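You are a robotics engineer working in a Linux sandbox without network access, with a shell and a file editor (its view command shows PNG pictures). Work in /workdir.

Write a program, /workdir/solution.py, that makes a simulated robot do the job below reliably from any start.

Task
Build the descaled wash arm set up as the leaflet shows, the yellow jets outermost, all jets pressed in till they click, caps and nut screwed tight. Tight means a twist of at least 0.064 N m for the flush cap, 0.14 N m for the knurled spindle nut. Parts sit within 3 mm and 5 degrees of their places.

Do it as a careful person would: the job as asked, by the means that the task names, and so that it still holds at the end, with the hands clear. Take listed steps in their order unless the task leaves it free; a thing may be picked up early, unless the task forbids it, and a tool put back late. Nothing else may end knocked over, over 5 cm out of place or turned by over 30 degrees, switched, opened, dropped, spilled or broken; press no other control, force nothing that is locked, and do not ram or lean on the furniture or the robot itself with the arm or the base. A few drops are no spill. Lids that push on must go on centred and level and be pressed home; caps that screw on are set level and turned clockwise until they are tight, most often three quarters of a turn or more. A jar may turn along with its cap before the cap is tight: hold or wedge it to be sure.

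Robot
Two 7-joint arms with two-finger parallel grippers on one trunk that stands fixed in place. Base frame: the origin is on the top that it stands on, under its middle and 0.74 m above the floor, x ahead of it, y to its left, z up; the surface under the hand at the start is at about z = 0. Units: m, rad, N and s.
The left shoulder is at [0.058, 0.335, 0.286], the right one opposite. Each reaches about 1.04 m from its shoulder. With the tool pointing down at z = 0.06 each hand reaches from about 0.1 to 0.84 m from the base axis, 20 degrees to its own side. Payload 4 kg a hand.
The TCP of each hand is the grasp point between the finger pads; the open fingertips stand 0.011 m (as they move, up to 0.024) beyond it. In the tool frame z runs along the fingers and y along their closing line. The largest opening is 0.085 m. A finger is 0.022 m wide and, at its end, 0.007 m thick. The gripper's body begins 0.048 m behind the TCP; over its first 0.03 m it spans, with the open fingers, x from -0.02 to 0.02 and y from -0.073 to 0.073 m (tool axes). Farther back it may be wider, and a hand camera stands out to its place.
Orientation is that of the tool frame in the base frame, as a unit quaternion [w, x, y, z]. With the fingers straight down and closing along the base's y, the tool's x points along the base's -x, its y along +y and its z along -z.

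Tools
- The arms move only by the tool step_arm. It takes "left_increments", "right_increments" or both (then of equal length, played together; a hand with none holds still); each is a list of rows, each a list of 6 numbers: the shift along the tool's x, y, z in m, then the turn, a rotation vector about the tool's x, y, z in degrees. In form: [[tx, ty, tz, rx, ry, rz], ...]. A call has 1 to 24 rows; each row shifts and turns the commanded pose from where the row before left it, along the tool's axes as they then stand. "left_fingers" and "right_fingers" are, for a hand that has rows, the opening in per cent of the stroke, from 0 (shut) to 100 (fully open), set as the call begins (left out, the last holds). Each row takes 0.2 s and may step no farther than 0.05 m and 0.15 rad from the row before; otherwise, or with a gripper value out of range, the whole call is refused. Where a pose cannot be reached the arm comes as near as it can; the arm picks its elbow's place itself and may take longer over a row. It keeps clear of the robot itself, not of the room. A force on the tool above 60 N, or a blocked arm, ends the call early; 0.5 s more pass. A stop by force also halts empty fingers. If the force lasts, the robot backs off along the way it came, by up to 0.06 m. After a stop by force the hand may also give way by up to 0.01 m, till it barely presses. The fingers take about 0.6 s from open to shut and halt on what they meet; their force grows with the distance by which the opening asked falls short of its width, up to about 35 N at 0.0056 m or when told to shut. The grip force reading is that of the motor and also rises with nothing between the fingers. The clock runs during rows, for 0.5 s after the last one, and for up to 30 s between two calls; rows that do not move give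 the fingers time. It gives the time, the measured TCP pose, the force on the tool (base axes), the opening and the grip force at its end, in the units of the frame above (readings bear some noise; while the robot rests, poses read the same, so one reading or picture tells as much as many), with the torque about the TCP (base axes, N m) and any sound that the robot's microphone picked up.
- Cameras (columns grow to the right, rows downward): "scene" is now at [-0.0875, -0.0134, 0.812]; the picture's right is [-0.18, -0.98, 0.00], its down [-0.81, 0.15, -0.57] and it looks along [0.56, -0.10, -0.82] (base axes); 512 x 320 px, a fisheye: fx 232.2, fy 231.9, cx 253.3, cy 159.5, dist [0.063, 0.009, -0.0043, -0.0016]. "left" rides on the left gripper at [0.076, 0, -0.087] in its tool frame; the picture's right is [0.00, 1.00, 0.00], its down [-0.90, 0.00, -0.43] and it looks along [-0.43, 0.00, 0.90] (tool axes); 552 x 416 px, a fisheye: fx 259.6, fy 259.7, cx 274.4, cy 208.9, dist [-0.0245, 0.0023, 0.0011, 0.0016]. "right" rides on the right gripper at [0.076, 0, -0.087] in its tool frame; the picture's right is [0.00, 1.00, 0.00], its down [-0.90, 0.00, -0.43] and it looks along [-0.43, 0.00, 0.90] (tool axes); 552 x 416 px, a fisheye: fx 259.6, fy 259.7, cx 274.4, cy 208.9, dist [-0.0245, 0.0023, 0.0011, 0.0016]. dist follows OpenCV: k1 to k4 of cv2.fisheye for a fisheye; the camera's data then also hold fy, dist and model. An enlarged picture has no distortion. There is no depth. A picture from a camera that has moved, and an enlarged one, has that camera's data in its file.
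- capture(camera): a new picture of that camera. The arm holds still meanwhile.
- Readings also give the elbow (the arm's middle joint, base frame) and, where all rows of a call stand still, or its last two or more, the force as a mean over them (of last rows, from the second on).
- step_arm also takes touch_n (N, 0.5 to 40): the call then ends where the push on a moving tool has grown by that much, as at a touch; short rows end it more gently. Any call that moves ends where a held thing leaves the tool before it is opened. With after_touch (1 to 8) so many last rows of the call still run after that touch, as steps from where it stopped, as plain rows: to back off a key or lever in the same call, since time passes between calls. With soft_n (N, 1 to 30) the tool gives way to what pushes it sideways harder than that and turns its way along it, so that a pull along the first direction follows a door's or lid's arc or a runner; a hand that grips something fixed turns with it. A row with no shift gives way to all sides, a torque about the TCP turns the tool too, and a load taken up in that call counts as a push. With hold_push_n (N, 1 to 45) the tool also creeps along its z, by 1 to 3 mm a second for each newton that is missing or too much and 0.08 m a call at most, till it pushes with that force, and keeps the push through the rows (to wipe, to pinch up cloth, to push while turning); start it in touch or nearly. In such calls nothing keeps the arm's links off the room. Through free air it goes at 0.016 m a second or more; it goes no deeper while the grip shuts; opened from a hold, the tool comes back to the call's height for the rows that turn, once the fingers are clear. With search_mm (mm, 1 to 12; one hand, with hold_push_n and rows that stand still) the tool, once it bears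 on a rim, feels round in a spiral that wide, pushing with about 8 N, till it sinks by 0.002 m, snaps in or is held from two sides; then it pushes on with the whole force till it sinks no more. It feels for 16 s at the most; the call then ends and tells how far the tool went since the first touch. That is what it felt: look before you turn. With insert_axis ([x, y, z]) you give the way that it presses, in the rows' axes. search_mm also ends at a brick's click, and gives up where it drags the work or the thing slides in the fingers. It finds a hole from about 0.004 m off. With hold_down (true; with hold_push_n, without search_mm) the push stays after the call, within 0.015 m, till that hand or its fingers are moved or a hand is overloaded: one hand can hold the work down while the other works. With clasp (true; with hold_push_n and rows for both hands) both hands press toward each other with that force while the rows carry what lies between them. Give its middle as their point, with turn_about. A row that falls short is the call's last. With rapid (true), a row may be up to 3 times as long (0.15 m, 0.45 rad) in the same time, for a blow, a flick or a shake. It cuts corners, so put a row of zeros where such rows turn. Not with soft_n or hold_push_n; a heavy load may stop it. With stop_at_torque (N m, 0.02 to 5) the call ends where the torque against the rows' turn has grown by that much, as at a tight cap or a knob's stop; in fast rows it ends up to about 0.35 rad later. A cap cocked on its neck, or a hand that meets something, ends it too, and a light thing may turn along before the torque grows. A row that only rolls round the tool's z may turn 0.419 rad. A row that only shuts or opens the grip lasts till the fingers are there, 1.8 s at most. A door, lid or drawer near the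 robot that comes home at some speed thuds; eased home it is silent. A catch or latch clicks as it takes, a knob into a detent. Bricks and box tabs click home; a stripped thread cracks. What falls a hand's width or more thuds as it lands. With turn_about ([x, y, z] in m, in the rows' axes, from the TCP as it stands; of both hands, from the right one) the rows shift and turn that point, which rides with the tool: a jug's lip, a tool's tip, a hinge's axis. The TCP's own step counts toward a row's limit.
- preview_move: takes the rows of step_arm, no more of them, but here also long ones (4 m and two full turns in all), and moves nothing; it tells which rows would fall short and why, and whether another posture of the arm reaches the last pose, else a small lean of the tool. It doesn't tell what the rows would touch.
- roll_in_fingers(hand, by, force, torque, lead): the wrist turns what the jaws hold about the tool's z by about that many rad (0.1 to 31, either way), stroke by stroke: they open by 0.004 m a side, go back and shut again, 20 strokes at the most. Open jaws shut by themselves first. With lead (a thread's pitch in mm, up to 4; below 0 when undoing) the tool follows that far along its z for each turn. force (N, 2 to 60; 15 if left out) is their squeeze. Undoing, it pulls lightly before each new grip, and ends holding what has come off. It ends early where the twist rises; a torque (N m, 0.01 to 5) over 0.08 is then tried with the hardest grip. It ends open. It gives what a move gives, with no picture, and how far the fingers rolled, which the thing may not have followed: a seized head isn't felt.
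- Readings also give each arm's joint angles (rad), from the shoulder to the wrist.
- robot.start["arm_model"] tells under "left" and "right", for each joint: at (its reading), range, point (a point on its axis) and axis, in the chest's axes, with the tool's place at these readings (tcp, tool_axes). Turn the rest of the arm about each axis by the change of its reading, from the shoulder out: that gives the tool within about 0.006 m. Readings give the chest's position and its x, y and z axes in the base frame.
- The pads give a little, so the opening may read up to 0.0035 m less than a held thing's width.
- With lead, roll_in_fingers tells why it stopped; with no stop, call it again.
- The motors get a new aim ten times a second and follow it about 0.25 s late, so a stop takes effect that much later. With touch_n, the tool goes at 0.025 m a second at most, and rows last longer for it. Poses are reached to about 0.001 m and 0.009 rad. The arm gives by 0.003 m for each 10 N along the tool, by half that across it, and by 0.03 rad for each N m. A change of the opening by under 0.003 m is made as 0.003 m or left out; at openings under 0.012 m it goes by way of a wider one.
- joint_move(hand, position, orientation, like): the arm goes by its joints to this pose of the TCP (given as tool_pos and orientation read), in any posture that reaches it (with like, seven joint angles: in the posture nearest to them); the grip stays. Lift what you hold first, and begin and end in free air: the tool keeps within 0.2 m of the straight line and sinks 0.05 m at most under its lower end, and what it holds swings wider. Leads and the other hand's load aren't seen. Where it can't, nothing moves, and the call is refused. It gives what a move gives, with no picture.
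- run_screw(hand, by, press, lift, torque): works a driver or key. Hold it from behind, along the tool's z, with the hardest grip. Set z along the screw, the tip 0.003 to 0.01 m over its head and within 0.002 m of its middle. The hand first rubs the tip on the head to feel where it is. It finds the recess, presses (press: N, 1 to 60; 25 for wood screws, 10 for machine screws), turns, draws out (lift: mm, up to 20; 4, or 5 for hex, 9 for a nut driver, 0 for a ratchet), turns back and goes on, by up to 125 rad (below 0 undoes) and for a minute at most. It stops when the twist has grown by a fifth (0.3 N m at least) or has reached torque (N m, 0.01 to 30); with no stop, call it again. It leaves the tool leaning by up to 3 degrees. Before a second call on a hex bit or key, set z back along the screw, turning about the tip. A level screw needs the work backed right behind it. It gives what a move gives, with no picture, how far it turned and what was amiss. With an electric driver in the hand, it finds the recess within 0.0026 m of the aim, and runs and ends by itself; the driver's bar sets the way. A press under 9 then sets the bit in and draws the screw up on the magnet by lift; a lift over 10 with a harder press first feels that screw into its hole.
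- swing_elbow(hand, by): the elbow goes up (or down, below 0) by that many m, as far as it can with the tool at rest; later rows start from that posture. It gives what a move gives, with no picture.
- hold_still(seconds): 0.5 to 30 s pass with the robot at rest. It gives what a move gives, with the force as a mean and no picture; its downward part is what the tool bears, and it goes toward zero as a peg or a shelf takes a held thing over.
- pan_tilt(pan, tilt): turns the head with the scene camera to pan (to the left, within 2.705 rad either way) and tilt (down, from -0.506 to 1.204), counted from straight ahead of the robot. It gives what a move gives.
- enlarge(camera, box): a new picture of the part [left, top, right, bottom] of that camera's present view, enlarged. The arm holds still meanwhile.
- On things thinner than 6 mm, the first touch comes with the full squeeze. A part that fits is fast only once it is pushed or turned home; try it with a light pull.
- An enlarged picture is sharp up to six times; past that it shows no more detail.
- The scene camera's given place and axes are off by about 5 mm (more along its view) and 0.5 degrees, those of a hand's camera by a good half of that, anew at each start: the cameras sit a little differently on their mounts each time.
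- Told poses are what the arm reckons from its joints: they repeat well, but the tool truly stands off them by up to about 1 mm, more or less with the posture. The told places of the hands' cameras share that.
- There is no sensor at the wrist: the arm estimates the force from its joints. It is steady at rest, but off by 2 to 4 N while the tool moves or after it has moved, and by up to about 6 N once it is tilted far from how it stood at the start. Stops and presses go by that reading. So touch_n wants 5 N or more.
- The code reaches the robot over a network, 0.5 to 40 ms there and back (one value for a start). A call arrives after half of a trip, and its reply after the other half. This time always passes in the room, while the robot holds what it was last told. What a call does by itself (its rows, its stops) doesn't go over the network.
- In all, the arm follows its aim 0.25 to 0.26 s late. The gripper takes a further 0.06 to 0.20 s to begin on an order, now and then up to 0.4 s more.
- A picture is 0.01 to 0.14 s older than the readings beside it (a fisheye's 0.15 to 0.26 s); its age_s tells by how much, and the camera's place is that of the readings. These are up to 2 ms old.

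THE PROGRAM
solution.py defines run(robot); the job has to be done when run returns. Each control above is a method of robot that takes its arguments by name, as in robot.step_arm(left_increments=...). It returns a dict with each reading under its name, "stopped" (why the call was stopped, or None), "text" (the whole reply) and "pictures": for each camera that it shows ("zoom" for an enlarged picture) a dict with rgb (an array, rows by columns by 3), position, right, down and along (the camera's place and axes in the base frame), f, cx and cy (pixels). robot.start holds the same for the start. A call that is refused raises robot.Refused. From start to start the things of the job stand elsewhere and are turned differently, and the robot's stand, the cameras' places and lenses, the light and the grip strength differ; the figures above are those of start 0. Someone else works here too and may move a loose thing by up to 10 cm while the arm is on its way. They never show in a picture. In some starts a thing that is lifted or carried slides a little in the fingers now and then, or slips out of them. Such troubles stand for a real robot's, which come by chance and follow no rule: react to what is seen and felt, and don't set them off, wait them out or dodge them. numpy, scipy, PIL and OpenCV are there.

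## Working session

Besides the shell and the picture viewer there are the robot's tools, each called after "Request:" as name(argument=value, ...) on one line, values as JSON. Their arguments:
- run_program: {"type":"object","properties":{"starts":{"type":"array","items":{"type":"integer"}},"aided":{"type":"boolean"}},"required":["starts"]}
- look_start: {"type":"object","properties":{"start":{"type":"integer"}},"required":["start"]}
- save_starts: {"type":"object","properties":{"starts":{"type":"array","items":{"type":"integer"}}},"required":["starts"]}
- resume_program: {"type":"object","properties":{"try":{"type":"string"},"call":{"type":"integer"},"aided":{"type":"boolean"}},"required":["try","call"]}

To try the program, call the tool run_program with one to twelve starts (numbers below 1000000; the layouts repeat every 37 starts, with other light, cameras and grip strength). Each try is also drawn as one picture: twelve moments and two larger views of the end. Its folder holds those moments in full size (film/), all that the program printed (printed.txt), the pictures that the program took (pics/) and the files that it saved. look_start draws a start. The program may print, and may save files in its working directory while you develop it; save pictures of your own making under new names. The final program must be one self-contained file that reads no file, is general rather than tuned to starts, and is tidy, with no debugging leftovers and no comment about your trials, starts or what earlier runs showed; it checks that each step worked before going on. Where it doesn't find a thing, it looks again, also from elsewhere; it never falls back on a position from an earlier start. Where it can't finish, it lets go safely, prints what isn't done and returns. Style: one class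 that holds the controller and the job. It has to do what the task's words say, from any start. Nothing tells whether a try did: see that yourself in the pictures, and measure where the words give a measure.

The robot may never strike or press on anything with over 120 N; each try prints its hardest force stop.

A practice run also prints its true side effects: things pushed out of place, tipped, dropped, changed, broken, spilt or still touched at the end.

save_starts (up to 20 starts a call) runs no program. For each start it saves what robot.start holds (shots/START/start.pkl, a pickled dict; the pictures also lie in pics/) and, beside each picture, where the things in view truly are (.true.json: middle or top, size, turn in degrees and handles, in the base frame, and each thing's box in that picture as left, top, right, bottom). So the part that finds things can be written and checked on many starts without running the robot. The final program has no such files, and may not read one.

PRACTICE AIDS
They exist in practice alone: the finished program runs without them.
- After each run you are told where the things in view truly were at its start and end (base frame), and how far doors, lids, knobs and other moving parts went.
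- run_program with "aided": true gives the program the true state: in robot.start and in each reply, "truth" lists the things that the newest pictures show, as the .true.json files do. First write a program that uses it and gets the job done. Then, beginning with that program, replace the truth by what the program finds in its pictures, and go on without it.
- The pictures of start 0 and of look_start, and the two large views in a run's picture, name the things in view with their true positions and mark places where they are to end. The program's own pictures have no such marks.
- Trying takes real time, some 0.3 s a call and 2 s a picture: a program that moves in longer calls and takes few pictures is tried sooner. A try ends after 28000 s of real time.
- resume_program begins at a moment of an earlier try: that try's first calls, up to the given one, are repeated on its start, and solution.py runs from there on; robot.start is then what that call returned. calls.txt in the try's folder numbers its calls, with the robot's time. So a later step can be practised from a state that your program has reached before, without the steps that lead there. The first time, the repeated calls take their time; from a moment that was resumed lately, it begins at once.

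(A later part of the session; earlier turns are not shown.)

```bash
cd /workdir; cat src/60_hand.py
```

```text
    # ---- Taking and setting down

    def sink(self, hand, depth, stride, touch=8):
        """Lowers the tool by depth or till it touches something; gives the way that is left."""
        goal = raised(self.tool(hand), -depth)
        if depth > 0:
            self.glide(hand, goal, stride, touch_n=touch)
        return self.tool(hand)[2, 3] - goal[2, 3]

    def rise(self, hand, height, stride=12):
        """Lifts the tool straight up to a height."""
        for _ in range(3):
            if self.tool(hand)[2, 3] < height - 2:
                self.glide(hand, raised(self.tool(hand), height - self.tool(hand)[2, 3]), stride)

    def approach(self, way):
        self.attempt = way
        self.travel(way.hand, way.posture)

    def withdraw(self, way):
        """Opens the fingers and goes back up."""
        self.set_fingers(way.hand, way.opening)
        self.rise(way.hand, self.tool(way.hand)[2, 3] + 15, 4)
        self.rise(way.hand, way.pose[2, 3] + way.rise)

    def held_pose(self):
        return self.tool(self.held.hand) @ np.linalg.inv(self.held.grip)

    def take(self, part, way):
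        """Checks that a part still lies as planned, grips it and lifts it."""
        hand, bar = way.hand, part.kind in BARS
        self.approach(way)
        self.set_fingers(hand, FULL_OPENING)
        view = self.zoom(hand, way.pose[:3, 3], 260 if bar else 90)
        found = self.fit(part.kind, part.pose, [view], (0.8, 0.8, 0.4) + (0.3 if bar else 1.5,) * 3, 2.5,
                         solids=self.solids(part))
        if found.support < 0.4 and not part.doubted:
            part.doubted = True
            self.locate(part)
            raise Trouble(f'the {part.kind} may have moved')
        change = found.pose @ np.linalg.inv(part.pose) if found.support >= 0.4 else np.eye(4)
        goal, part.doubted = change @ way.pose, False
        self.set_fingers(hand, way.opening)
        stopped = self.glide(hand, raised(goal, 22), 5, touch_n=12)
        if not stopped:
            self.settle(hand, raised(goal, 22))
        if stopped or self.sink(hand, 22, 2.5, 10) > 2.5:
            self.withdraw(way)
            self.locate(part)
            raise Trouble(f'the fingers met something beside the {part.kind}')
        self.set_fingers(hand, 0)
        pinched = way.grip.style[0] == 'pinch'
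        if not (-14 if pinched else -3.5) < self.opening(hand) - way.grip.width < 1.5:
            self.withdraw(way)
            self.locate(part)
            raise Trouble(f'the fingers missed the {part.kind}')
        grip = np.linalg.inv(change @ way.grip.spin) @ self.tool(hand)
        grip[:3, 3] += grip[:3, 1] * ((way.grip.hold - grip)[:3, 3] @ grip[:3, 1])
        self.held = Record(hand=hand, part=part, grip=grip, width=self.opening(hand), pinched=pinched)
        self.glide(hand, raised(self.tool(hand), 10), 2.5)
        self.rise(hand, goal[2, 3] + way.rise)
        self.check_held()

    def check_held(self):
        """Makes sure that the fingers are not empty."""
        held = self.held
        if (12 if held.pinched else held.width - 4) < self.opening(held.hand) < held.width + 4:
            held.part.pose = self.held_pose()
            return
        self.held = None
        self.rise(held.hand, SPINDLE_TOP + 50)
        self.lose(held.part, self.tool(held.hand)[:3, 3])
        raise Trouble(f'the {held.part.kind} slipped out of the fingers')

    def gauge_grip(self, view):
        """Measures how the held part lies in the fingers. It is more apt to slide in them than to turn."""
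        part, tool = self.held.part, self.tool(self.held.hand)
        bar, best = part.kind in BARS, Record(support=0)
        for turn, z, x in itertools.product((0, -4, 4) if bar else (0, -12, 12), (0, 4), (0, -4, 4)):
            if best.support < (0.5 if bar else 0.6):
                start = tool @ frame((x, 0, z)) @ turned(EY, turn) @ np.linalg.inv(self.held.grip)
                found = self.fit(part.kind, start, [view], (1.6, 1.2, 1.6, 0.7, 4 if turn else 1, 0.7), 2.5,
                                 tool[:3, :3])
                found.support -= 0.05 * any((x, z)) + 0.15 * bool(turn)
                best = max(best, found, key=lambda fit: fit.support)
        if best.support > 0.35:
            self.held.grip, part.pose = np.linalg.inv(best.pose) @ tool, best.pose

    def over(self, way, height):
        """The tool's pose with the held part over its place and its foot at a height."""
        return raised(way.spin @ self.held.grip, height - way.spin[2, 3])

    def hand_clear(self, *poses):
        fingers, body = self.hand_gaps(np.array(poses), self.held.width, self.solids())
        return fingers.min() > -1.5 and body.min() > -3

    def sidestep(self, way, rim):
        """A tool pose over the held part's place from which the camera sees that place past the part."""
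        pose, kind = self.over(way, rim + 25), self.held.part.kind
        ahead = unit(pose[:3, 1 if kind in BARS else 0] * (1, 1, 0))
        for shift in (55, -55) if kind in BARS else (0, 15, 25, 35, 45):
            aside = frame(-shift * ahead) @ pose
            solids = self.part_solids(kind, aside @ np.linalg.inv(self.held.grip))
            if self.hand_clear(raised(aside, -5)) and not self.hidden(
                    (aside @ CAMERA)[None, :3, 3], np.append(way.spin[:2, 3], rim), solids, 4.0)[0]:
                return aside
        return pose

    def aim(self, way, rim, base=None):
        """From over its place, measures the held part and the base that it goes on in one and the same picture."""
        part = self.held.part
        for _ in range(2):
            before = self.held.grip
            self.settle(way.hand, self.sidestep(way, rim) if base else self.over(way, rim + 25))
            self.check_held()
            centre = (self.middle(part) + (*way.spin[:2, 3], rim)) / 2
            view = self.zoom(way.hand, centre, 220 if part.kind in BARS else 100)
            self.gauge_grip(view)
            if not self.hand_clear(self.over(way, rim + 25), way.spin @ self.held.grip):
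                raise Trouble(f'the {part.kind} has shifted in the fingers')
            if np.linalg.norm((before - self.held.grip)[:3, 3]) < 4:
                break
        if base:
            found = self.fit(base.kind, base.pose, [view], (1, 1, 0.4, 0, 0, 0.1), 2.5,
                             solids=self.solids_of(self.parts, [base]))
            if found.support > 0.3:
                way.spin = found.pose @ np.linalg.inv(way.base) @ way.spin
                way.base = found.pose
        self.settle(way.hand, self.over(way, rim + 25))

    def lower(self, way, height, stride):
        """Lowers the held part's foot to a height; gives the way that is left."""
        left = self.sink(way.hand, self.held_pose()[2, 3] - height, stride)
        self.check_held()
        return left

    def release(self, way):
        self.held.part.pose, self.held = self.held_pose(), None
        self.withdraw(way)

    def set_aside(self, way):
        """Sets the held part down on the table."""
        part = self.held.part
        self.approach(way)
        if self.held.pinched:
            self.settle(way.hand, self.over(way, way.spin[2, 3] + 25))
        else:
            self.aim(way, way.spin[2, 3])
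        self.lower(way, way.spin[2, 3] + 5, 4)
        self.lower(way, way.spin[2, 3] - 1, 1)
        self.release(way)
        self.used.append(way.spin[:3, 3])
        self.locate(part)

    def feel_in(self, hand):
        """Feels round for the hole while the held part bears on a rim."""
        down = self.tool(hand)[2, :3] * -1
        self.step(hand, np.zeros((4, 6)), hold_push_n=9, search_mm=4, insert_axis=down.tolist())

    def pass_rim(self, way, rim, depth):
        """Lowers the held part past a rim until its foot is so deep in; tells whether it got there."""
        if self.held_pose()[2, 3] > rim + 7:
            for _ in range(3):
                if self.lower(way, rim + 5, 5) < 2:
                    break
                self.glide(way.hand, raised(self.tool(way.hand), 2), 2)
            if rim == CRADLE_TOP or rim == way.rim:
                self.settle(way.hand, self.over(way, rim + 5))
        if self.lower(way, rim - depth, 1.2) > 1.5:
            self.feel_in(way.hand)
            self.check_held()
            self.lower(way, rim - depth, 1.2)
        return self.held_pose()[2, 3] < rim - depth + 1.5

    def insert(self, way, rims, base):
        """Brings the held part to its place and lowers it past rims, given as height and depth."""
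        self.approach(way)
        way.base, way.rim = base.pose, rims[0][0]
        for _ in range(4):
            self.aim(way, way.rim, base)
            if all(self.pass_rim(way, *rim) for rim in rims):
                return
            self.glide(way.hand, raised(self.tool(way.hand), way.rim + 25 - self.held_pose()[2, 3]), 6)
        raise Trouble(f'the {self.held.part.kind} does not go in')

    def handiest(self, ways, task):
        if not ways:
            raise Trouble(f'no hand can {task}')
        return min(ways, key=lambda way: way.cost + 0.3 * self.joint_distance(way.posture, self.joints(way.hand))
                   + (way.hand == self.parked))

    def press(self, part, goal):
        """Presses a jet or a bush with the fingertips; tells whether it is home. A bush has to take the whole force.
        A jet may jam under that force, so it has to click, or else to take it in four different ways."""
        opening, limit = (16, 42) if part.kind == 'bush' else (0, 50)
        top = carry(goal, SHAPES[part.kind].height * UP)
        way = self.handiest(self.press_ways(top, opening, (0, 25), self.solids(part), SPINDLE_TOP + 50),
                            f'press the {part.kind}')
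        self.approach(way)
        self.set_fingers(way.hand, opening)
        self.settle(way.hand, raised(way.pose, self.middle(part)[2] - top[2] + SHAPES[part.kind].height / 2 + 8))
        idle, firm = self.force(way.hand)[2], False
        while not (firm or self.clicked) and self.tool(way.hand)[2, 3] > way.pose[2, 3] - 5:
            reply = self.step(way.hand, [np.append(-0.0018 * self.tool(way.hand)[2, :3], (0, 0, 0))])
            firm = self.force(way.hand)[2] - idle > limit
            if reply['stopped'] and 'left the tool' not in reply['stopped']:
                break
        self.rise(way.hand, self.tool(way.hand)[2, 3] + 20, 4)
        self.rise(way.hand, way.pose[2, 3] + way.rise)
        part.pose, self.presses = goal, self.presses + firm
        return self.clicked or firm and (part.kind == 'bush' or self.presses > 3)

    def straddle(self, part, goal, grips, above):
        """Brings open fingers down round a part that sits so far above its place; gives the way."""
        way = self.handiest(self.put_ways(HANDS, part.kind, [goal], grips, self.solids(part), goal[2, 3] + 50),
                            f'turn the {part.kind}')
        self.approach(way)
        self.set_fingers(way.hand, way.opening)
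        self.settle(way.hand, raised(way.pose, above + 25))
        if self.sink(way.hand, 25, 2.5, 10) > 2.5:
            self.withdraw(way)
            self.locate(part, fitted=True)
            raise Trouble(f'the fingers met something beside the {part.kind}')
        return way

    def tighten(self, part, goal):
        """Screws a cap or the nut down; tells whether it then withstands the twist, twice."""
        above = np.clip(part.pose[2, 3] - goal[2, 3], 1, STARTED[part.kind]) + 1
        way = self.straddle(part, goal, self.fitting_grips(part.kind, goal)[:2], above)
        rolled, angle, tight = [], 2 * math.pi * (above + 2) / PITCHES[part.kind], False
        while not tight and len(rolled) < 12 and sum(rolled) < angle - 0.5:
            reply = self.call('roll_in_fingers', hand=way.hand, by=min(angle - sum(rolled), 25), force=20,
                              torque=TWISTS[part.kind], lead=PITCHES[part.kind])
            rolled.append(reply['fingers rolled'])
            tight = len(rolled) > 1 and max(rolled[-2:]) < 0.15
        self.withdraw(way)
        part.pose = goal
        return tight

    def swing_back(self, part, goal):
        """Turns a wash arm into line by closing the fingers over its place."""
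        grips = [Record(hold=grip.hold, width=60) for grip in self.fitting_grips(part.kind, goal)]
        way = self.straddle(part, goal, grips, 1)
        self.set_fingers(way.hand, 2 * BARS[part.kind].side)
        self.withdraw(way)
```

```bash
cd /workdir; cat src/70_job.py
```

```text
    # ---- The job

    def free_places(self, part, hand):
        """Poses in which a part can be set down on the open table near it, handy for a hand or for both. Places
        that this try has already used are left out."""
        places = table_grid(self.plate, (-180, 261), (-460, 461), 20, 0).reshape(-1, 3)
        built = block(self.plate, (-75, 75), (-230, 230), (0, 100))
        solids = [solid for solid in self.solids(part) if solid.high[2] > 1] + [built]
        if part.kind in BARS:
            poses = (frame(places[:, None], self.plate[:3, :3]) @ turned(UP, np.arange(0, 180, 30))).reshape(-1, 4, 4)
        else:
            poses = frame(places)
        spheres = self.part_spheres(part.kind)
        centres = carry(poses, spheres[:, :3])
        gaps = np.minimum(sphere_gaps(centres * (1, 1, 0.2), spheres[:, 3], solids, 45.0),
                          carry(np.linalg.inv(self.plate), centres)[..., 0] - TABLE_EDGE - 60).min(axis=1)
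        places, found = poses[:, :3, 3], []
        costs = np.where(gaps < 12, np.inf, np.linalg.norm(places - part.pose[:3, 3], axis=1) / 250 - gaps / 15)
        for place in self.used:
            costs[np.linalg.norm(places - place, axis=1) < 50] = np.inf
        for hands in ([hand], HANDS) * 3:
            totals = costs + sum(((np.linalg.norm((places - self.arms[each].base)[:, :2], axis=1) - 480) / 150) ** 4
                                 for each in hands)
            if np.isfinite(totals.min()):
                found.append(poses[np.argmin(totals)])
                costs[np.linalg.norm(places - found[-1][:3, 3], axis=1) < 70] = np.inf
        return found

    def fitting_grips(self, kind, pose):
        """The grips with which a part can be set on its place."""
        slants = (0,) if kind in TWISTS else (0, 22, 32) if kind in BARS else SLANTS
        poses = [pose]
        if kind in SHAPES and SHAPES[kind].symmetric:
            poses.append(pose @ frame(SHAPES[kind].height * UP) @ turned(EX, 180))
        return [grip for pose in poses for grip in self.grips(kind, pose, slants, True)]

    def plan_fitting(self, part, goal):
        """Ways to take a part and to set it on its place, or None."""
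        solids = self.solids(part)
        picks = self.pick_ways(self.fitting_grips(part.kind, part.pose), solids)
        return self.best_pair(part.kind, picks, [goal], solids, self.rim(part.kind, goal) + 35)

    @staticmethod
    def rim(kind, goal):
        """The height of a part's foot at which it first meets what it goes on."""
        return goal[2, 3] + 9 if kind == 'cap' or 'jet' in kind else SPINDLE_TOP

    def stances(self, part, hand):
        """Lists of poses in which to lay a part aside: the right way up, or else lying, or still upside down."""
        places = self.free_places(part, hand)
        stances = [places] if 'jet' not in part.kind or part.pose[2, 2] > 0.7 else []
        if part.kind in SHAPES:
            shape = SHAPES[part.kind]
            lying = frame((-shape.height / 2, 0, shape.radius)) @ turned(EY, 90)
            stances.append([place @ turned(UP, yaw) @ lying for place in places for yaw in range(0, 360, 30)])
            if part.pose[2, 2] < -0.7:
                stances.append([raised(place, shape.height) @ turned(EX, 180) for place in places])
        return stances if places else []

    def ready_poses(self, part, poses):
        """Of a list of like poses, the best from which a part can go straight to the next place for its kind. For a
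        cap or nut that lies, they are those from which it can be stood upright."""
        kind, solids, options = part.kind, self.solids(part), []
        goal = next(self.goal(y, z) for each, y, z in STEPS[self.done:] if each == kind)
        fitting = self.fitting_grips(kind, poses[0])
        grips = self.styles(sorted(fitting or self.grips(kind, poses[0], SLANTS, True), key=lambda grip: grip.cost))
        for hand in HANDS:
            goals, top = ([goal], self.rim(kind, goal) + 35) if fitting else (self.free_places(part, hand), 60)
            puts = self.put_ways([hand], kind, goals, grips.values(), solids, top)
            puts = {way.grip.style: way for way in reversed(puts)}
            options += [(way.cost + way.grip.cost + puts[way.grip.style].cost, way.goal) for way in self.put_ways(
                [hand], kind, poses, [grips[style] for style in puts], solids, 70)]
        return [poses[k] for k in {k for cost, k in options if cost < min(options)[0] + 1.2}]

    def loose_picks(self, part, solids):
        """Yields lists of ways to take a part in any manner, the more useful ones first."""
        if part.pose[2, 2] < -0.7:
            yield self.pick_ways(self.grips(part.kind, part.pose, (120, 135, 150), False), solids)
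        grips = self.grips(part.kind, part.pose, (0, 22) if part.kind in BARS else range(0, 181, 15), False)
        if part.kind in SHAPES:
            grips += self.grips(part.kind, part.pose, SLANTS, True)
        yield self.pick_ways(grips, solids)
        if abs(part.pose[2, 2]) < 0.7:
            yield self.pick_ways(self.pinches(part.kind, part.pose), solids)

    def plan_aside(self, part):
        """Ways to take a part and to lay it where it is easy to take, or None."""
        solids = self.solids(part)
        for picks in filter(None, self.loose_picks(part, solids)):
            stances = self.stances(part, picks[0].hand)
            for poses in itertools.chain((self.ready_poses(part, poses) for poses in stances), stances):
                ways = self.best_pair(part.kind, picks, poses, solids, 60)
                if ways:
                    return ways
        return None

    def move_aside(self, part):
        """Lays a part where it is easy to take; tells whether there is a way to."""
        ways = self.plan_aside(part)
        if ways:
            self.take(part, ways[0])
            self.set_aside(ways[1])
        return bool(ways)

    def make_room(self, place, *but):
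        """Moves aside the loose part that is nearest to a place; tells whether there is one."""
        near = [(sphere_gaps(place[None], 0, self.part_solids(part.kind, part.pose), 90.0)[0], k)
                for k, part in enumerate(self.parts) if not part.placed and not any(part is other for other in but)]
        return any(self.move_aside(self.parts[k]) for gap, k in sorted(near) if gap < 90)

    def put_back(self):
        """Lays aside the part that a failed step has left in the hand."""
        hand, part = self.held.hand, self.held.part
        self.check_held()
        self.rise(hand, self.tool(hand)[2, 3] + SPINDLE_TOP + 35 - part.pose[2, 3], 6)
        grip = Record(hold=self.held.grip, width=self.held.width + 1)
        for drop, poses in itertools.product((0, 4, 9, 16), self.stances(part, hand)):
            for way in self.put_ways([hand], part.kind, raised(np.array(poses), drop), [grip], self.solids(), 60)[:1]:
                return self.set_aside(way)
        raise Trouble(f'there is no room for the {part.kind}')

    def fetch(self, kind, goal):
        """Takes a loose part of a kind so that it can go on its place; gives the way to set it there."""
        self.search([kind])
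        for _ in range(5):
            loose = sorted((part for part in self.parts if part.kind == kind and not part.placed),
                           key=lambda part: np.linalg.norm((part.pose - goal)[:3, 3]))
            for part in loose:
                ways = self.plan_fitting(part, goal)
                if ways:
                    self.take(part, ways[0])
                    return ways[1]
            if not self.pick_ways(self.fitting_grips(kind, goal), self.solids(*loose)):
                moved = self.make_room(goal[:3, 3])
            else:
                moved = (any(self.move_aside(part) for part in loose)
                         or any(self.make_room(self.middle(part), part) for part in loose))
            if not moved:
                break
        for part in loose:
            self.locate(part)
        raise Trouble(f'no {kind} is found that a hand can take')

    def clear_plate(self):
        """Moves away what would be in the way of the wash arms, or out of reach beside them."""
        built = [block(self.plate, (-30, 30), (-207, 207), (0, 120))]
        for part in [part for part in self.parts if not part.placed and part.kind != 'wide arm']:
            spheres = self.part_spheres(part.kind)
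            gap = sphere_gaps(carry(part.pose, spheres[:, :3]), spheres[:, 3], built, 90.0).min()
            if gap < 0 or gap < 90 and not any(self.loose_picks(part, self.solids(part) + built)):
                if not self.move_aside(part) and self.make_room(self.middle(part), part):
                    self.move_aside(part)

    def set_on(self, kind, goal):
        """Fetches a part and sets it on its place; a cap or the nut is started on its thread."""
        if kind == 'wide arm':
            self.clear_plate()
        way = self.fetch(kind, goal)
        part, seat, rim = self.held.part, goal[2, 3], self.rim(kind, goal)
        base = Record(kind='plate', pose=self.plate) if rim == SPINDLE_TOP else self.part('wide arm')
        if kind in TWISTS or 'jet' in kind:
            rims = [(rim, 2 if kind in TWISTS else 6)]
        else:
            rims = [(rim, 6), (THREAD_FOOT, 5)] + [(CRADLE_TOP, 8)] * (kind == 'wide arm')
            rims += [(seat + 21, 2) if kind == 'bush' else (seat + 2, 0)]
        self.insert(way, rims, base)
        self.lower(way, seat - 1, 1)
        if kind in TWISTS:
            turn = np.clip(math.degrees(self.wrist_room(way.hand, self.joints(way.hand)) - 0.3), 8, 120)
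            self.step(way.hand, [(0, 0, 0, 0, 0, turn / 8)] * 8, hold_push_n=7, stop_at_torque=TWISTS[kind])
        self.release(way)
        return part

    def install(self, kind, goal):
        """One try at a step of the leaflet. It goes on from where a former try has left the part."""
        part = next((part for part in self.parts if part.kind == kind and not part.placed
                     and self.sits(part, goal, STARTED.get(kind, 2.2))), None) or self.set_on(kind, goal)
        fast = self.press(part, goal) if kind in PRESSED else self.tighten(part, goal) if kind in TWISTS else True
        self.locate(part, fitted=True)
        if not self.sits(part, goal, 2.2):
            raise Trouble(f'the {kind} does not sit right')
        if not fast:
            raise Trouble(f'the {kind} is not fast')
        part.placed = True
        if kind in BARS:
            ahead = unit(part.pose[:3, 1] * (1, 1, 0))
            part.pose = frame((*carry(part.pose, 22 * UP)[:2], goal[2, 3]),
                              np.column_stack([np.cross(ahead, UP), ahead, UP]))

    @staticmethod
    def sits(part, goal, height):
        """Whether a part is on its place or at most so far above it."""
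        error, half = np.linalg.inv(goal) @ part.pose, FIGURES[part.kind].height / 2 * UP
        x, y, z = carry(error, half) - half
        tilt = angle_between(error[:3, 2], UP)
        if part.kind in BARS:
            straight = tilt < 4 and abs(error[0, 1]) < 0.04
        else:
            straight = min(tilt, 180 - tilt if SHAPES[part.kind].symmetric else tilt) < 5
        return straight and math.hypot(x, y) < 2.5 and -2.5 < z < height

    def part(self, kind):
        return next(part for part in self.parts if part.kind == kind)

    def goal(self, y, z):
        """A part's place: on the spindle, or on the wide arm as that lies."""
        arm = next((part.pose for part in self.parts if y and part.placed and part.kind == 'wide arm'), self.plate)
        ahead = arm[:3, 1] * np.sign(arm[:3, 1] @ self.plate[:3, 1])
        return frame((*(arm[:2, 3] + y * ahead[:2]), z), self.plate[:3, :3])

    def check_thin_arm(self):
        """The thin arm turns freely: makes sure that it has stayed in line."""
        part, goal = self.part('thin arm'), self.goal(*next(place for kind, *place in STEPS if kind == 'thin arm'))
        if not (self.measure(part, 40) and self.sits(part, goal, 2.5)):
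            part.pose = goal
            self.swing_back(part, goal)
            raise Trouble('the thin arm was not seen in line')

    def persevere(self, task, tries, action):
        """Carries out an action, trying again in other ways after mishaps."""
        self.setbacks, self.clicked, self.presses = [], False, 0
        for _ in range(tries):
            self.attempt, self.used = None, []
            try:
                self.free_hands()
                return action()
            except (Trouble, self.robot.Refused) as trouble:
                print(f'{task}: {trouble}')
                self.setbacks = self.setbacks + [self.attempt] if self.attempt else []
        raise Trouble(f'{task} does not work')

    def free_hands(self):
        """Leaves nothing in the fingers, and both hands above the work."""
        if self.held:
            self.put_back()
        for hand in HANDS:
            self.rise(hand, SPINDLE_TOP + 20)

    def let_go(self):
        """Lowers what may still be held till it touches, opens the fingers and takes both arms away."""
        if self.held:
            hand = self.held.hand
            self.sink(hand, self.held_pose()[2, 3], 4)
            self.set_fingers(hand, self.opening(hand) + 10)
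            self.held = None
        for hand in HANDS:
            self.rise(hand, SPINDLE_TOP + 50)
            self.park(hand)

    def run(self):
        try:
            self.persevere('finding the plate', 2, self.calibrate)
            self.persevere('finding the parts', 2, self.survey)
            for kind, y, z in STEPS:
                self.persevere(f'fitting the {kind}', 10, lambda: self.install(kind, self.goal(y, z)))
                self.done += 1
            self.persevere('lining up the thin arm', 4, self.check_thin_arm)
            print('The wash arm set is built.')
        except Trouble as trouble:
            left = ', '.join(kind for kind, _, _ in STEPS[self.done:])
            print(f'Not done: {trouble}.' + f' Still to be fitted: {left}.' * bool(left))
        finally:
            self.let_go()


def run(robot):
    WashArmJob(robot).run()
```

```bash
cd /workdir; cat dev/off.py dev/ed.py dev/mech.py dev/run.py; ls runs | tail -30
```

```text
import sys,pickle,time,glob,json; sys.path.insert(0,'/workdir/dev')
import numpy as np, build, cv2
np.set_printoptions(precision=2,suppress=True,linewidth=200)
S=build.load(['mech.py']); globals().update({k:v for k,v in S.__dict__.items() if not k.startswith('__')})
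def job(s):
    return Mech(Record(start=pickle.load(open(f'/workdir/shots/{s}/start.pkl','rb'))))
def sheet(ims,cols,f='/tmp/v.png',size=None):
    ims=[np.ascontiguousarray(np.clip(i,0,255).astype(np.uint8)) for i in ims]
    ims=[np.dstack([i]*3) if i.ndim==2 else i for i in ims]
    if size: ims=[cv2.resize(i,(size,int(size*i.shape[0]/i.shape[1])),interpolation=cv2.INTER_AREA if size<i.shape[1] else cv2.INTER_CUBIC) for i in ims]
    h=max(i.shape[0] for i in ims); w=max(i.shape[1] for i in ims); rows=(len(ims)+cols-1)//cols
    M=np.zeros((rows*h,cols*w,3),np.uint8)
    for k,i in enumerate(ims): M[k//cols*h:k//cols*h+i.shape[0],k%cols*w:k%cols*w+i.shape[1]]=i
    cv2.imwrite(f,M[...,::-1])
def label(im,t,p=(4,14)):
    im=np.ascontiguousarray(np.clip(im,0,255).astype(np.uint8)); cv2.putText(im,str(t),p,0,0.45,(0,0,0),3); cv2.putText(im,str(t),p,0,0.45,(255,255,0),1); return im
def yaw_of(T): return np.degrees(np.arctan2(T[1,0],T[0,0]))
def views(run,tag='*'):
    return [Record(**{**pickle.load(open(f,'rb')),'slopes':{}}) for f in sorted(glob.glob(f'/workdir/runs/{run}/v*_{tag}.pkl'))]
def overlay(s,v,kind,pose,z=1,crop=None,col=(255,0,255),im=None):
    if im is None: im=cv2.resize(v.rgb,None,fx=z,fy=z,interpolation=cv2.INTER_CUBIC)
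    p,_=visible_edges(FIGURES[kind],carry(np.linalg.inv(pose),s.eye(v)[:3,3]))
    px=(s.project(v,carry(pose,p))+.5)*z-.5
    for x,y in px.round().astype(int):
        if 0<=x<im.shape[1] and 0<=y<im.shape[0]: im[max(y-1,0):y+1,max(x-1,0):x+1]=col
    return im
RUNS={int(r.split('start')[-1]):r.split('/')[-1] for r in sorted(glob.glob('/workdir/runs/02[12]_*'))}

def circle_regress(s,items,circles):
    """items: (view,pose); circles: (x,y,r,z) -> fitted dr,dz,dx,dy and found share"""
    for name,group in circles.items():
        A,b,w=[],[],[];tot=0;fd=0
        for x,y,r,z in group:
            out=turned(UP,np.linspace(0,360,40,endpoint=False))[:,:3,0]; pts=np.array([x,y,z])+r*out
            for v,pose,kind in items:
                eye=s.eye(v) if not hasattr(v,'eye') else v.eye
                ok=visible(FIGURES[kind],pts+0.05*(out+UP*(1 if z>0 else -1)),carry(np.linalg.inv(pose),eye[:3,3]))
                if not ok.any(): continue
                P=carry(pose,pts[ok]); n,o,d,sc=s.seek_edges(v,eye,P,np.cross(UP,out[ok])@pose[:3,:3].T,1.5)
                loc=carry(np.linalg.inv(eye),P); push=np.column_stack([n,-np.sum(n*loc[:,:2],1)/loc[:,2]])@eye[:3,:3].T@pose[:3,:3]
                A.append(np.column_stack([(push*out[ok]).sum(1),push[:,2],push[:,0]*np.sign(x),push[:,1]*np.sign(y)])); b.append(o); w.append(np.maximum(d,0)); tot+=(d>=0).sum()
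        if not A: continue
        A,b,w=map(np.concatenate,(A,b,w)); x=np.zeros(4)
        for sg in (1,.7,.5,.35,.3,.3,.3,.3):
            ww=w/(1+((b-A@x)/sg)**2)**2; x=np.linalg.solve(A.T@(A*ww[:,None])+0.1*np.eye(4),A.T@(ww*b))
        print('  ',name,'r %.2f z %.2f dx %.2f dy %.2f'%(group[0][2]+x[0],group[0][3]+x[1],x[2],x[3]),'found %.2f'%((w*(np.abs(b-A@x)<0.4)).sum()/max(tot,1)),tot)
def cjob(st):
    s=job(st); cal=pickle.load(open('/workdir/dev/cal.pkl','rb'))
    for h in HANDS: s.mounts[h]=cal[st,h][1]
    P=cal[st,'right'][0].copy(); P[2,3]=0; s.set_plate(P)
    return s
def centre_of(kind,pose): return carry(pose,(0,0,SHAPES[kind].height/2))
def loadv(run,n):
    f=glob.glob(f'/workdir/runs/{run}/v{n:03d}_*.pkl')[0]; d=pickle.load(open(f,'rb')); v=Record(**{**d,'slopes':{}})
    st=int(f.split('start')[1].split('/')[0]); s=job(st); s.mounts=v.mounts; s.offsets=v.offsets; s.set_plate(v.plate); s.parts=v.parts; s.fixtures=v.fixtures; s.held=v.held
    if v.held: 
        k=v.held.part.kind; m=min((p for p in s.parts if p.kind==k),key=lambda p:np.linalg.norm(p.pose-v.held.part.pose)); s.held.part=m
    return s,v
def loc(s,pose):
    q=np.linalg.inv(s.plate)@pose
    return '(%.1f %.1f %.1f|%.2f %.2f %.2f%s)'%(*q[:3,3],*q[:3,2],' y%.2f'%((np.degrees(np.arctan2(q[1,0],q[0,0]))+90)%180-90))
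def loads(run,call):
    f=glob.glob(f'/workdir/runs/{run}/state_{call:04d}.pkl')[0]; st=int(f.split('start')[1].split('/')[0]); s=job(st)
    s.__dict__.update(pickle.load(open(f,'rb'))); s.set_plate(s.plate); s.done=sum(p.placed for p in s.parts); return s
import os; os.chdir('/workdir')
def sub(p,a,b):
    t=open(p).read(); assert t.count(a)==1,(p,a,t.count(a)); open(p,'w').write(t.replace(a,b))
def between(p,a,b,new):
    t=open(p).read(); i=t.index(a); j=t.index(b,i) if b else len(t); open(p,'w').write(t[:i]+new+t[j:])
import pickle, time
np.set_printoptions(precision=2, suppress=True, linewidth=200)
NAMES={'wide wash arm':'wide arm','thin rinse arm':'thin arm','thrust washer':'washer','hub bush':'bush','hub spacer':'spacer','wash jet':'red jet','drive jet':'yellow jet','flush cap':'cap','knurled spindle nut':'nut'}
def from_truth(t):
    kind=NAMES[t['name']]; c=np.array(t['centre'])*1000
    if kind in BARS:
        return kind, frame(c-UP*(15 if kind=='wide arm' else 12))@turned(UP,t['yaw']+90)
    y,ti=np.radians(t['yaw']),np.radians(t['tilt'])
    ax=np.array([np.cos(y)*np.sin(ti),np.sin(y)*np.sin(ti),np.cos(ti)])
    if 'jet' in kind and t['tilt']==90: c[2]=t['foot_top_z'][0]*1000+9.5 if t['foot_top_z'][0]>=0 else 9.5
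    return kind, along(c-ax*SHAPES[kind].height/2,ax)
class Mech(WashArmJob):
    n=0
    def log(s,*a): print('[%.0f]'%s.state['clock'],*a)
import traceback, functools
def loc(s,pose):
    q=np.linalg.inv(s.plate)@pose
    return '(%.1f %.1f %.1f|%.2f %.2f %.2f%s)'%(*q[:3,3],*q[:3,2],' y%.2f'%((np.degrees(np.arctan2(q[1,0],q[0,0]))+90)%180-90))
class Dev(Mech):
    calls=0; last={}; tag=''; depth=0; t0=time.process_time(); best=None
    def log(s,*a): print('[%d %.0f]'%(s.calls,s.state['clock']),*a,flush=True,file=LOG)
    begun=0
    def joint_leg(s,hand,posture,*a):
        q=s.joints(hand); r=Mech.joint_leg(s,hand,posture,*a); print(s.calls,hand,bool(s.held),r,q.tolist(),np.round(posture,3).tolist(),s.joints(hand).tolist(),file=LEGS)
        if not r: s.log('LEG',hand,q.tolist(),np.round(posture,3).tolist(),'now',s.joints(hand).tolist(),'other',s.joints(HANDS[hand=='left']).tolist())
        return r
    def sink(s,hand,*a):
        r=Mech.sink(s,hand,*a)
        if len(a)==3 and r>2.5: s.log('SINK short %.1f'%r,s.state['stopped'],s.force(hand),s.joints(hand),s.state['text'][:200].replace('\n',' | '))
        return r
    def persevere(s,task,*a):
        s.begun=s.calls
        if s.skip>0: s.skip-=1; return
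        Mech.persevere(s,task,*a)
    skip=0
    def let_go(s):
        s.begun=s.calls; Mech.let_go(s)
    def check_thin_arm(s):
        s.log('=== FINAL'); pickle.dump({k:v for k,v in s.__dict__.items() if k in('mounts','offsets','plate','fixtures','parts','parked','n','calls','done')},open(f'state_{s.calls:04d}.pkl','wb'))
        Mech.check_thin_arm(s)
    def call(s,name,**a):
        if s.calls-s.begun>LIMIT: raise RuntimeError('too long')
        try: r=Mech.call(s,name,**a)
        except s.robot.Refused as e:
            s.calls+=1; s.log('REFUSED',name,str(e)[:100]); raise
        s.calls+=1
        if r.get('pictures'): s.last=r
        if name=='joint_move' and r['stopped']: s.log('JOINT STOP',r['stopped'])
        elif r.get('stopped') and not any(w in r['stopped'] for w in ('as was asked','left the tool','twist','torque')): s.log('STEP STOP',name,r['stopped'][:160])
        for l in r['text'].split('\n'):
            if l.startswith('heard') or 'slid' in l or 'left the' in l or 'search' in l or 'felt' in l: s.log('TEXT',l[:200])
        if name=='roll_in_fingers' or 'search_mm' in a or 'stop_at_torque' in a:
            h=a.get('hand') or ('left' if 'left_increments' in a else 'right'); s.log('  ',name,r.get('fingers rolled'),(r['stopped'] or '')[:70],loc(s,s.tool(h)),'F',s.force(h),'M',r[h+'_moment'],'q',s.joints(h))
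        return r
    def true_of(s,kind,pose):
        c=[from_truth(t) for t in s.last.get('truth',[]) if NAMES.get(t['name'])==kind]
        if not c: return ''
        k=min(range(len(c)),key=lambda k:np.linalg.norm(c[k][1][:3,3]-pose[:3,3]))
        return 'TRUE '+loc(s,c[k][1])+str([t for t in s.last['truth'] if NAMES.get(t['name'])==kind][k]['foot_top_z'])
    def zoom(s,*a):
        v=Mech.zoom(s,*a); s.n+=1; v.n=s.n
        if SAVE:
            d=dict(v.__dict__); d.update(mounts=dict(s.mounts),offsets=dict(s.offsets),plate=s.plate,tool=s.tool(v.camera),parts=[Record(**p.__dict__) for p in s.parts],fixtures=s.fixtures,held=s.held,truth=s.last.get('truth'),tag=s.tag)
            pickle.dump(d,open(f'v{s.n:03d}_{s.tag}.pkl','wb'))
        return v
    def fit(s,kind,pose,views,*a,**k):
        f=Mech.fit(s,kind,pose,views,*a,**k); f.n=[getattr(v,'n',0) for v in views]; s.fits.append(f); return f
    def bestfit(s): 
        f=max(s.fits,key=lambda f:f.support); return f'sup {f.support:.2f} v{f.n}'
    def calibrate(s):
        s.tag='calib'; s.fits=[]; Mech.calibrate(s); s.log('plate',s.plate[:3,3],s.offsets,[round(float(f.support),2) for f in s.fits],[s.mounts[h][:3,3] for h in HANDS])
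    def sweep(s,*a):
        s.tag='sweep'; v=Mech.sweep(s,*a); s.log('sweep',len(v)); s.tag='close'; return v
    def recognise(s,kinds,views,place,*a):
        f=Mech.recognise(s,kinds,views,place,*a)
        if len(a)==1: s.log('spot',f.kind,'%.2f'%f.support,f.n,loc(s,f.pose),s.true_of(f.kind,f.pose))
        return f
    def measure(s,part,*a,**k):
        s.tag='measure'; s.fits=[]; ok=Mech.measure(s,part,*a,**k); s.log('measure',part.kind,ok,s.bestfit(),loc(s,part.pose),s.true_of(part.kind,part.pose)); s.tag='close'; return ok
    def take(s,part,way):
        s.tag='take'; s.fits=[]; s.log('take',part.kind,way.hand,way.grip.style,'open',way.opening,'cost %.1f'%way.cost,loc(s,part.pose)); p0=part.pose
        try: Mech.take(s,part,way)
        finally: s.fits and s.log('   hover fit %.2f'%s.fits[0].support,s.fits[0].n,(s.fits[0].pose-p0)[:3,3],'gap %.1f'%s.opening(way.hand))
    def gauge_grip(s,view):
        s.fits=[]; g=s.held.grip; Mech.gauge_grip(s,view); d=g.copy(); d=np.linalg.inv(s.held.grip)@g
        k=s.held.part.kind; m=FIGURES[k].height/2*UP
        s.log('   grip',s.bestfit(),len(s.fits),'moved',carry(np.linalg.inv(s.held.grip),m)-carry(np.linalg.inv(g),m),Rotation.from_matrix(d[:3,:3]).as_rotvec(degrees=True),loc(s,s.held_pose()),s.true_of(k,s.held_pose()))
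    def aim(s,way,rim,base=None):
        s.tag='aim'; Mech.aim(s,way,rim,base)
        if base: s.log('   base %.2f'%s.fits[-1].support,loc(s,s.fits[-1].pose),'spin',loc(s,way.spin))
    def lower(s,way,height,stride):
        left=Mech.lower(s,way,height,stride); s.log('   lower to %.1f left %.1f'%(height,left),loc(s,s.held_pose()),'F',s.force(way.hand),'stop' if s.state['stopped'] else ''); return left
    def press(s,part,goal):
        s.pressing=[]; r=Mech.press(s,part,goal); s.log('pressed',r,' '.join(s.pressing)); s.pressing=None; return r
    pressing=None
    def tighten(s,part,goal):
        r=Mech.tighten(s,part,goal); s.log('tightened',r); return r
    def step(s,hand,rows,*a,**k):
        r=Mech.step(s,hand,rows,*a,**k)
        if s.pressing is not None and len(rows)==1: s.pressing.append('%.1f:%.0f'%(s.tool(hand)[2,3]-fingertip(s.opening(hand)),s.force(hand)[2]))
        return r
    def move_aside(s,part,*a):
        s.log('ASIDE',part.kind,loc(s,part.pose)); r=Mech.move_aside(s,part,*a); s.log('aside done',r); return r
    def install(s,kind,goal):
        s.log('=== STEP',kind,loc(s,goal),'cpu %.0f'%(time.process_time()-s.t0))
        pickle.dump({k:v for k,v in s.__dict__.items() if k in('mounts','offsets','plate','fixtures','parts','parked','n','calls','done')},open(f'state_{s.calls:04d}.pkl','wb'))
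        return Mech.install(s,kind,goal)
SAVE=True; LIMIT=450
def run(robot):
    if RESUME:
        st=pickle.load(open(f'/workdir/shots/{RESUME[0].split("start")[-1]}/start.pkl','rb'))
        s=Dev(Record(start=st)); s.robot=robot; s.state=robot.start
        s.__dict__.update(pickle.load(open(f'/workdir/runs/{RESUME[0]}/state_{RESUME[1]:04d}.pkl','rb'))); s.set_plate(s.plate)
        s.skip=2+sum(p.placed for p in s.parts); s.done=0; s.begun=s.calls
    else: s=Dev(robot)
    s.fits=[]
    global LOG,print,LEGS
    LEGS=open('legs.txt','w')
    LOG=open('log.txt','w'); out=sys.stdout; import builtins
    def print(*a,file=None,**k): builtins.print(*a,file=file,**k) if file else (builtins.print('[%d] TROUBLE'%s.calls,*a,file=LOG,flush=True))
    try:
        if 'HOOK' in globals(): HOOK(s)
        s.run(); w='DONE' if s.done==16 else 'FAILED %d'%s.done; s.log(w,'cpu %.0f'%(time.process_time()-s.t0)); builtins.print(w)
    except Exception as e: traceback.print_exc(file=LOG); s.log('FAILED'); builtins.print('FAILED',sum(p.placed for p in s.parts),repr(e))
    LOG.close(); LEGS.close()
import sys
RESUME=None
046_start113
046_start114
046_start115
046_start116
046_start139
046_start146
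047_start117
047_start118
047_start119
047_start120
047_start121
047_start122
048_start121
050_start123
050_start124
050_start125
050_start126
050_start127
050_start128
050_start158
051_start125
051_start127
052_start129
052_start130
052_start131
052_start132
052_start133
052_start134
052_start135
053_start135
```

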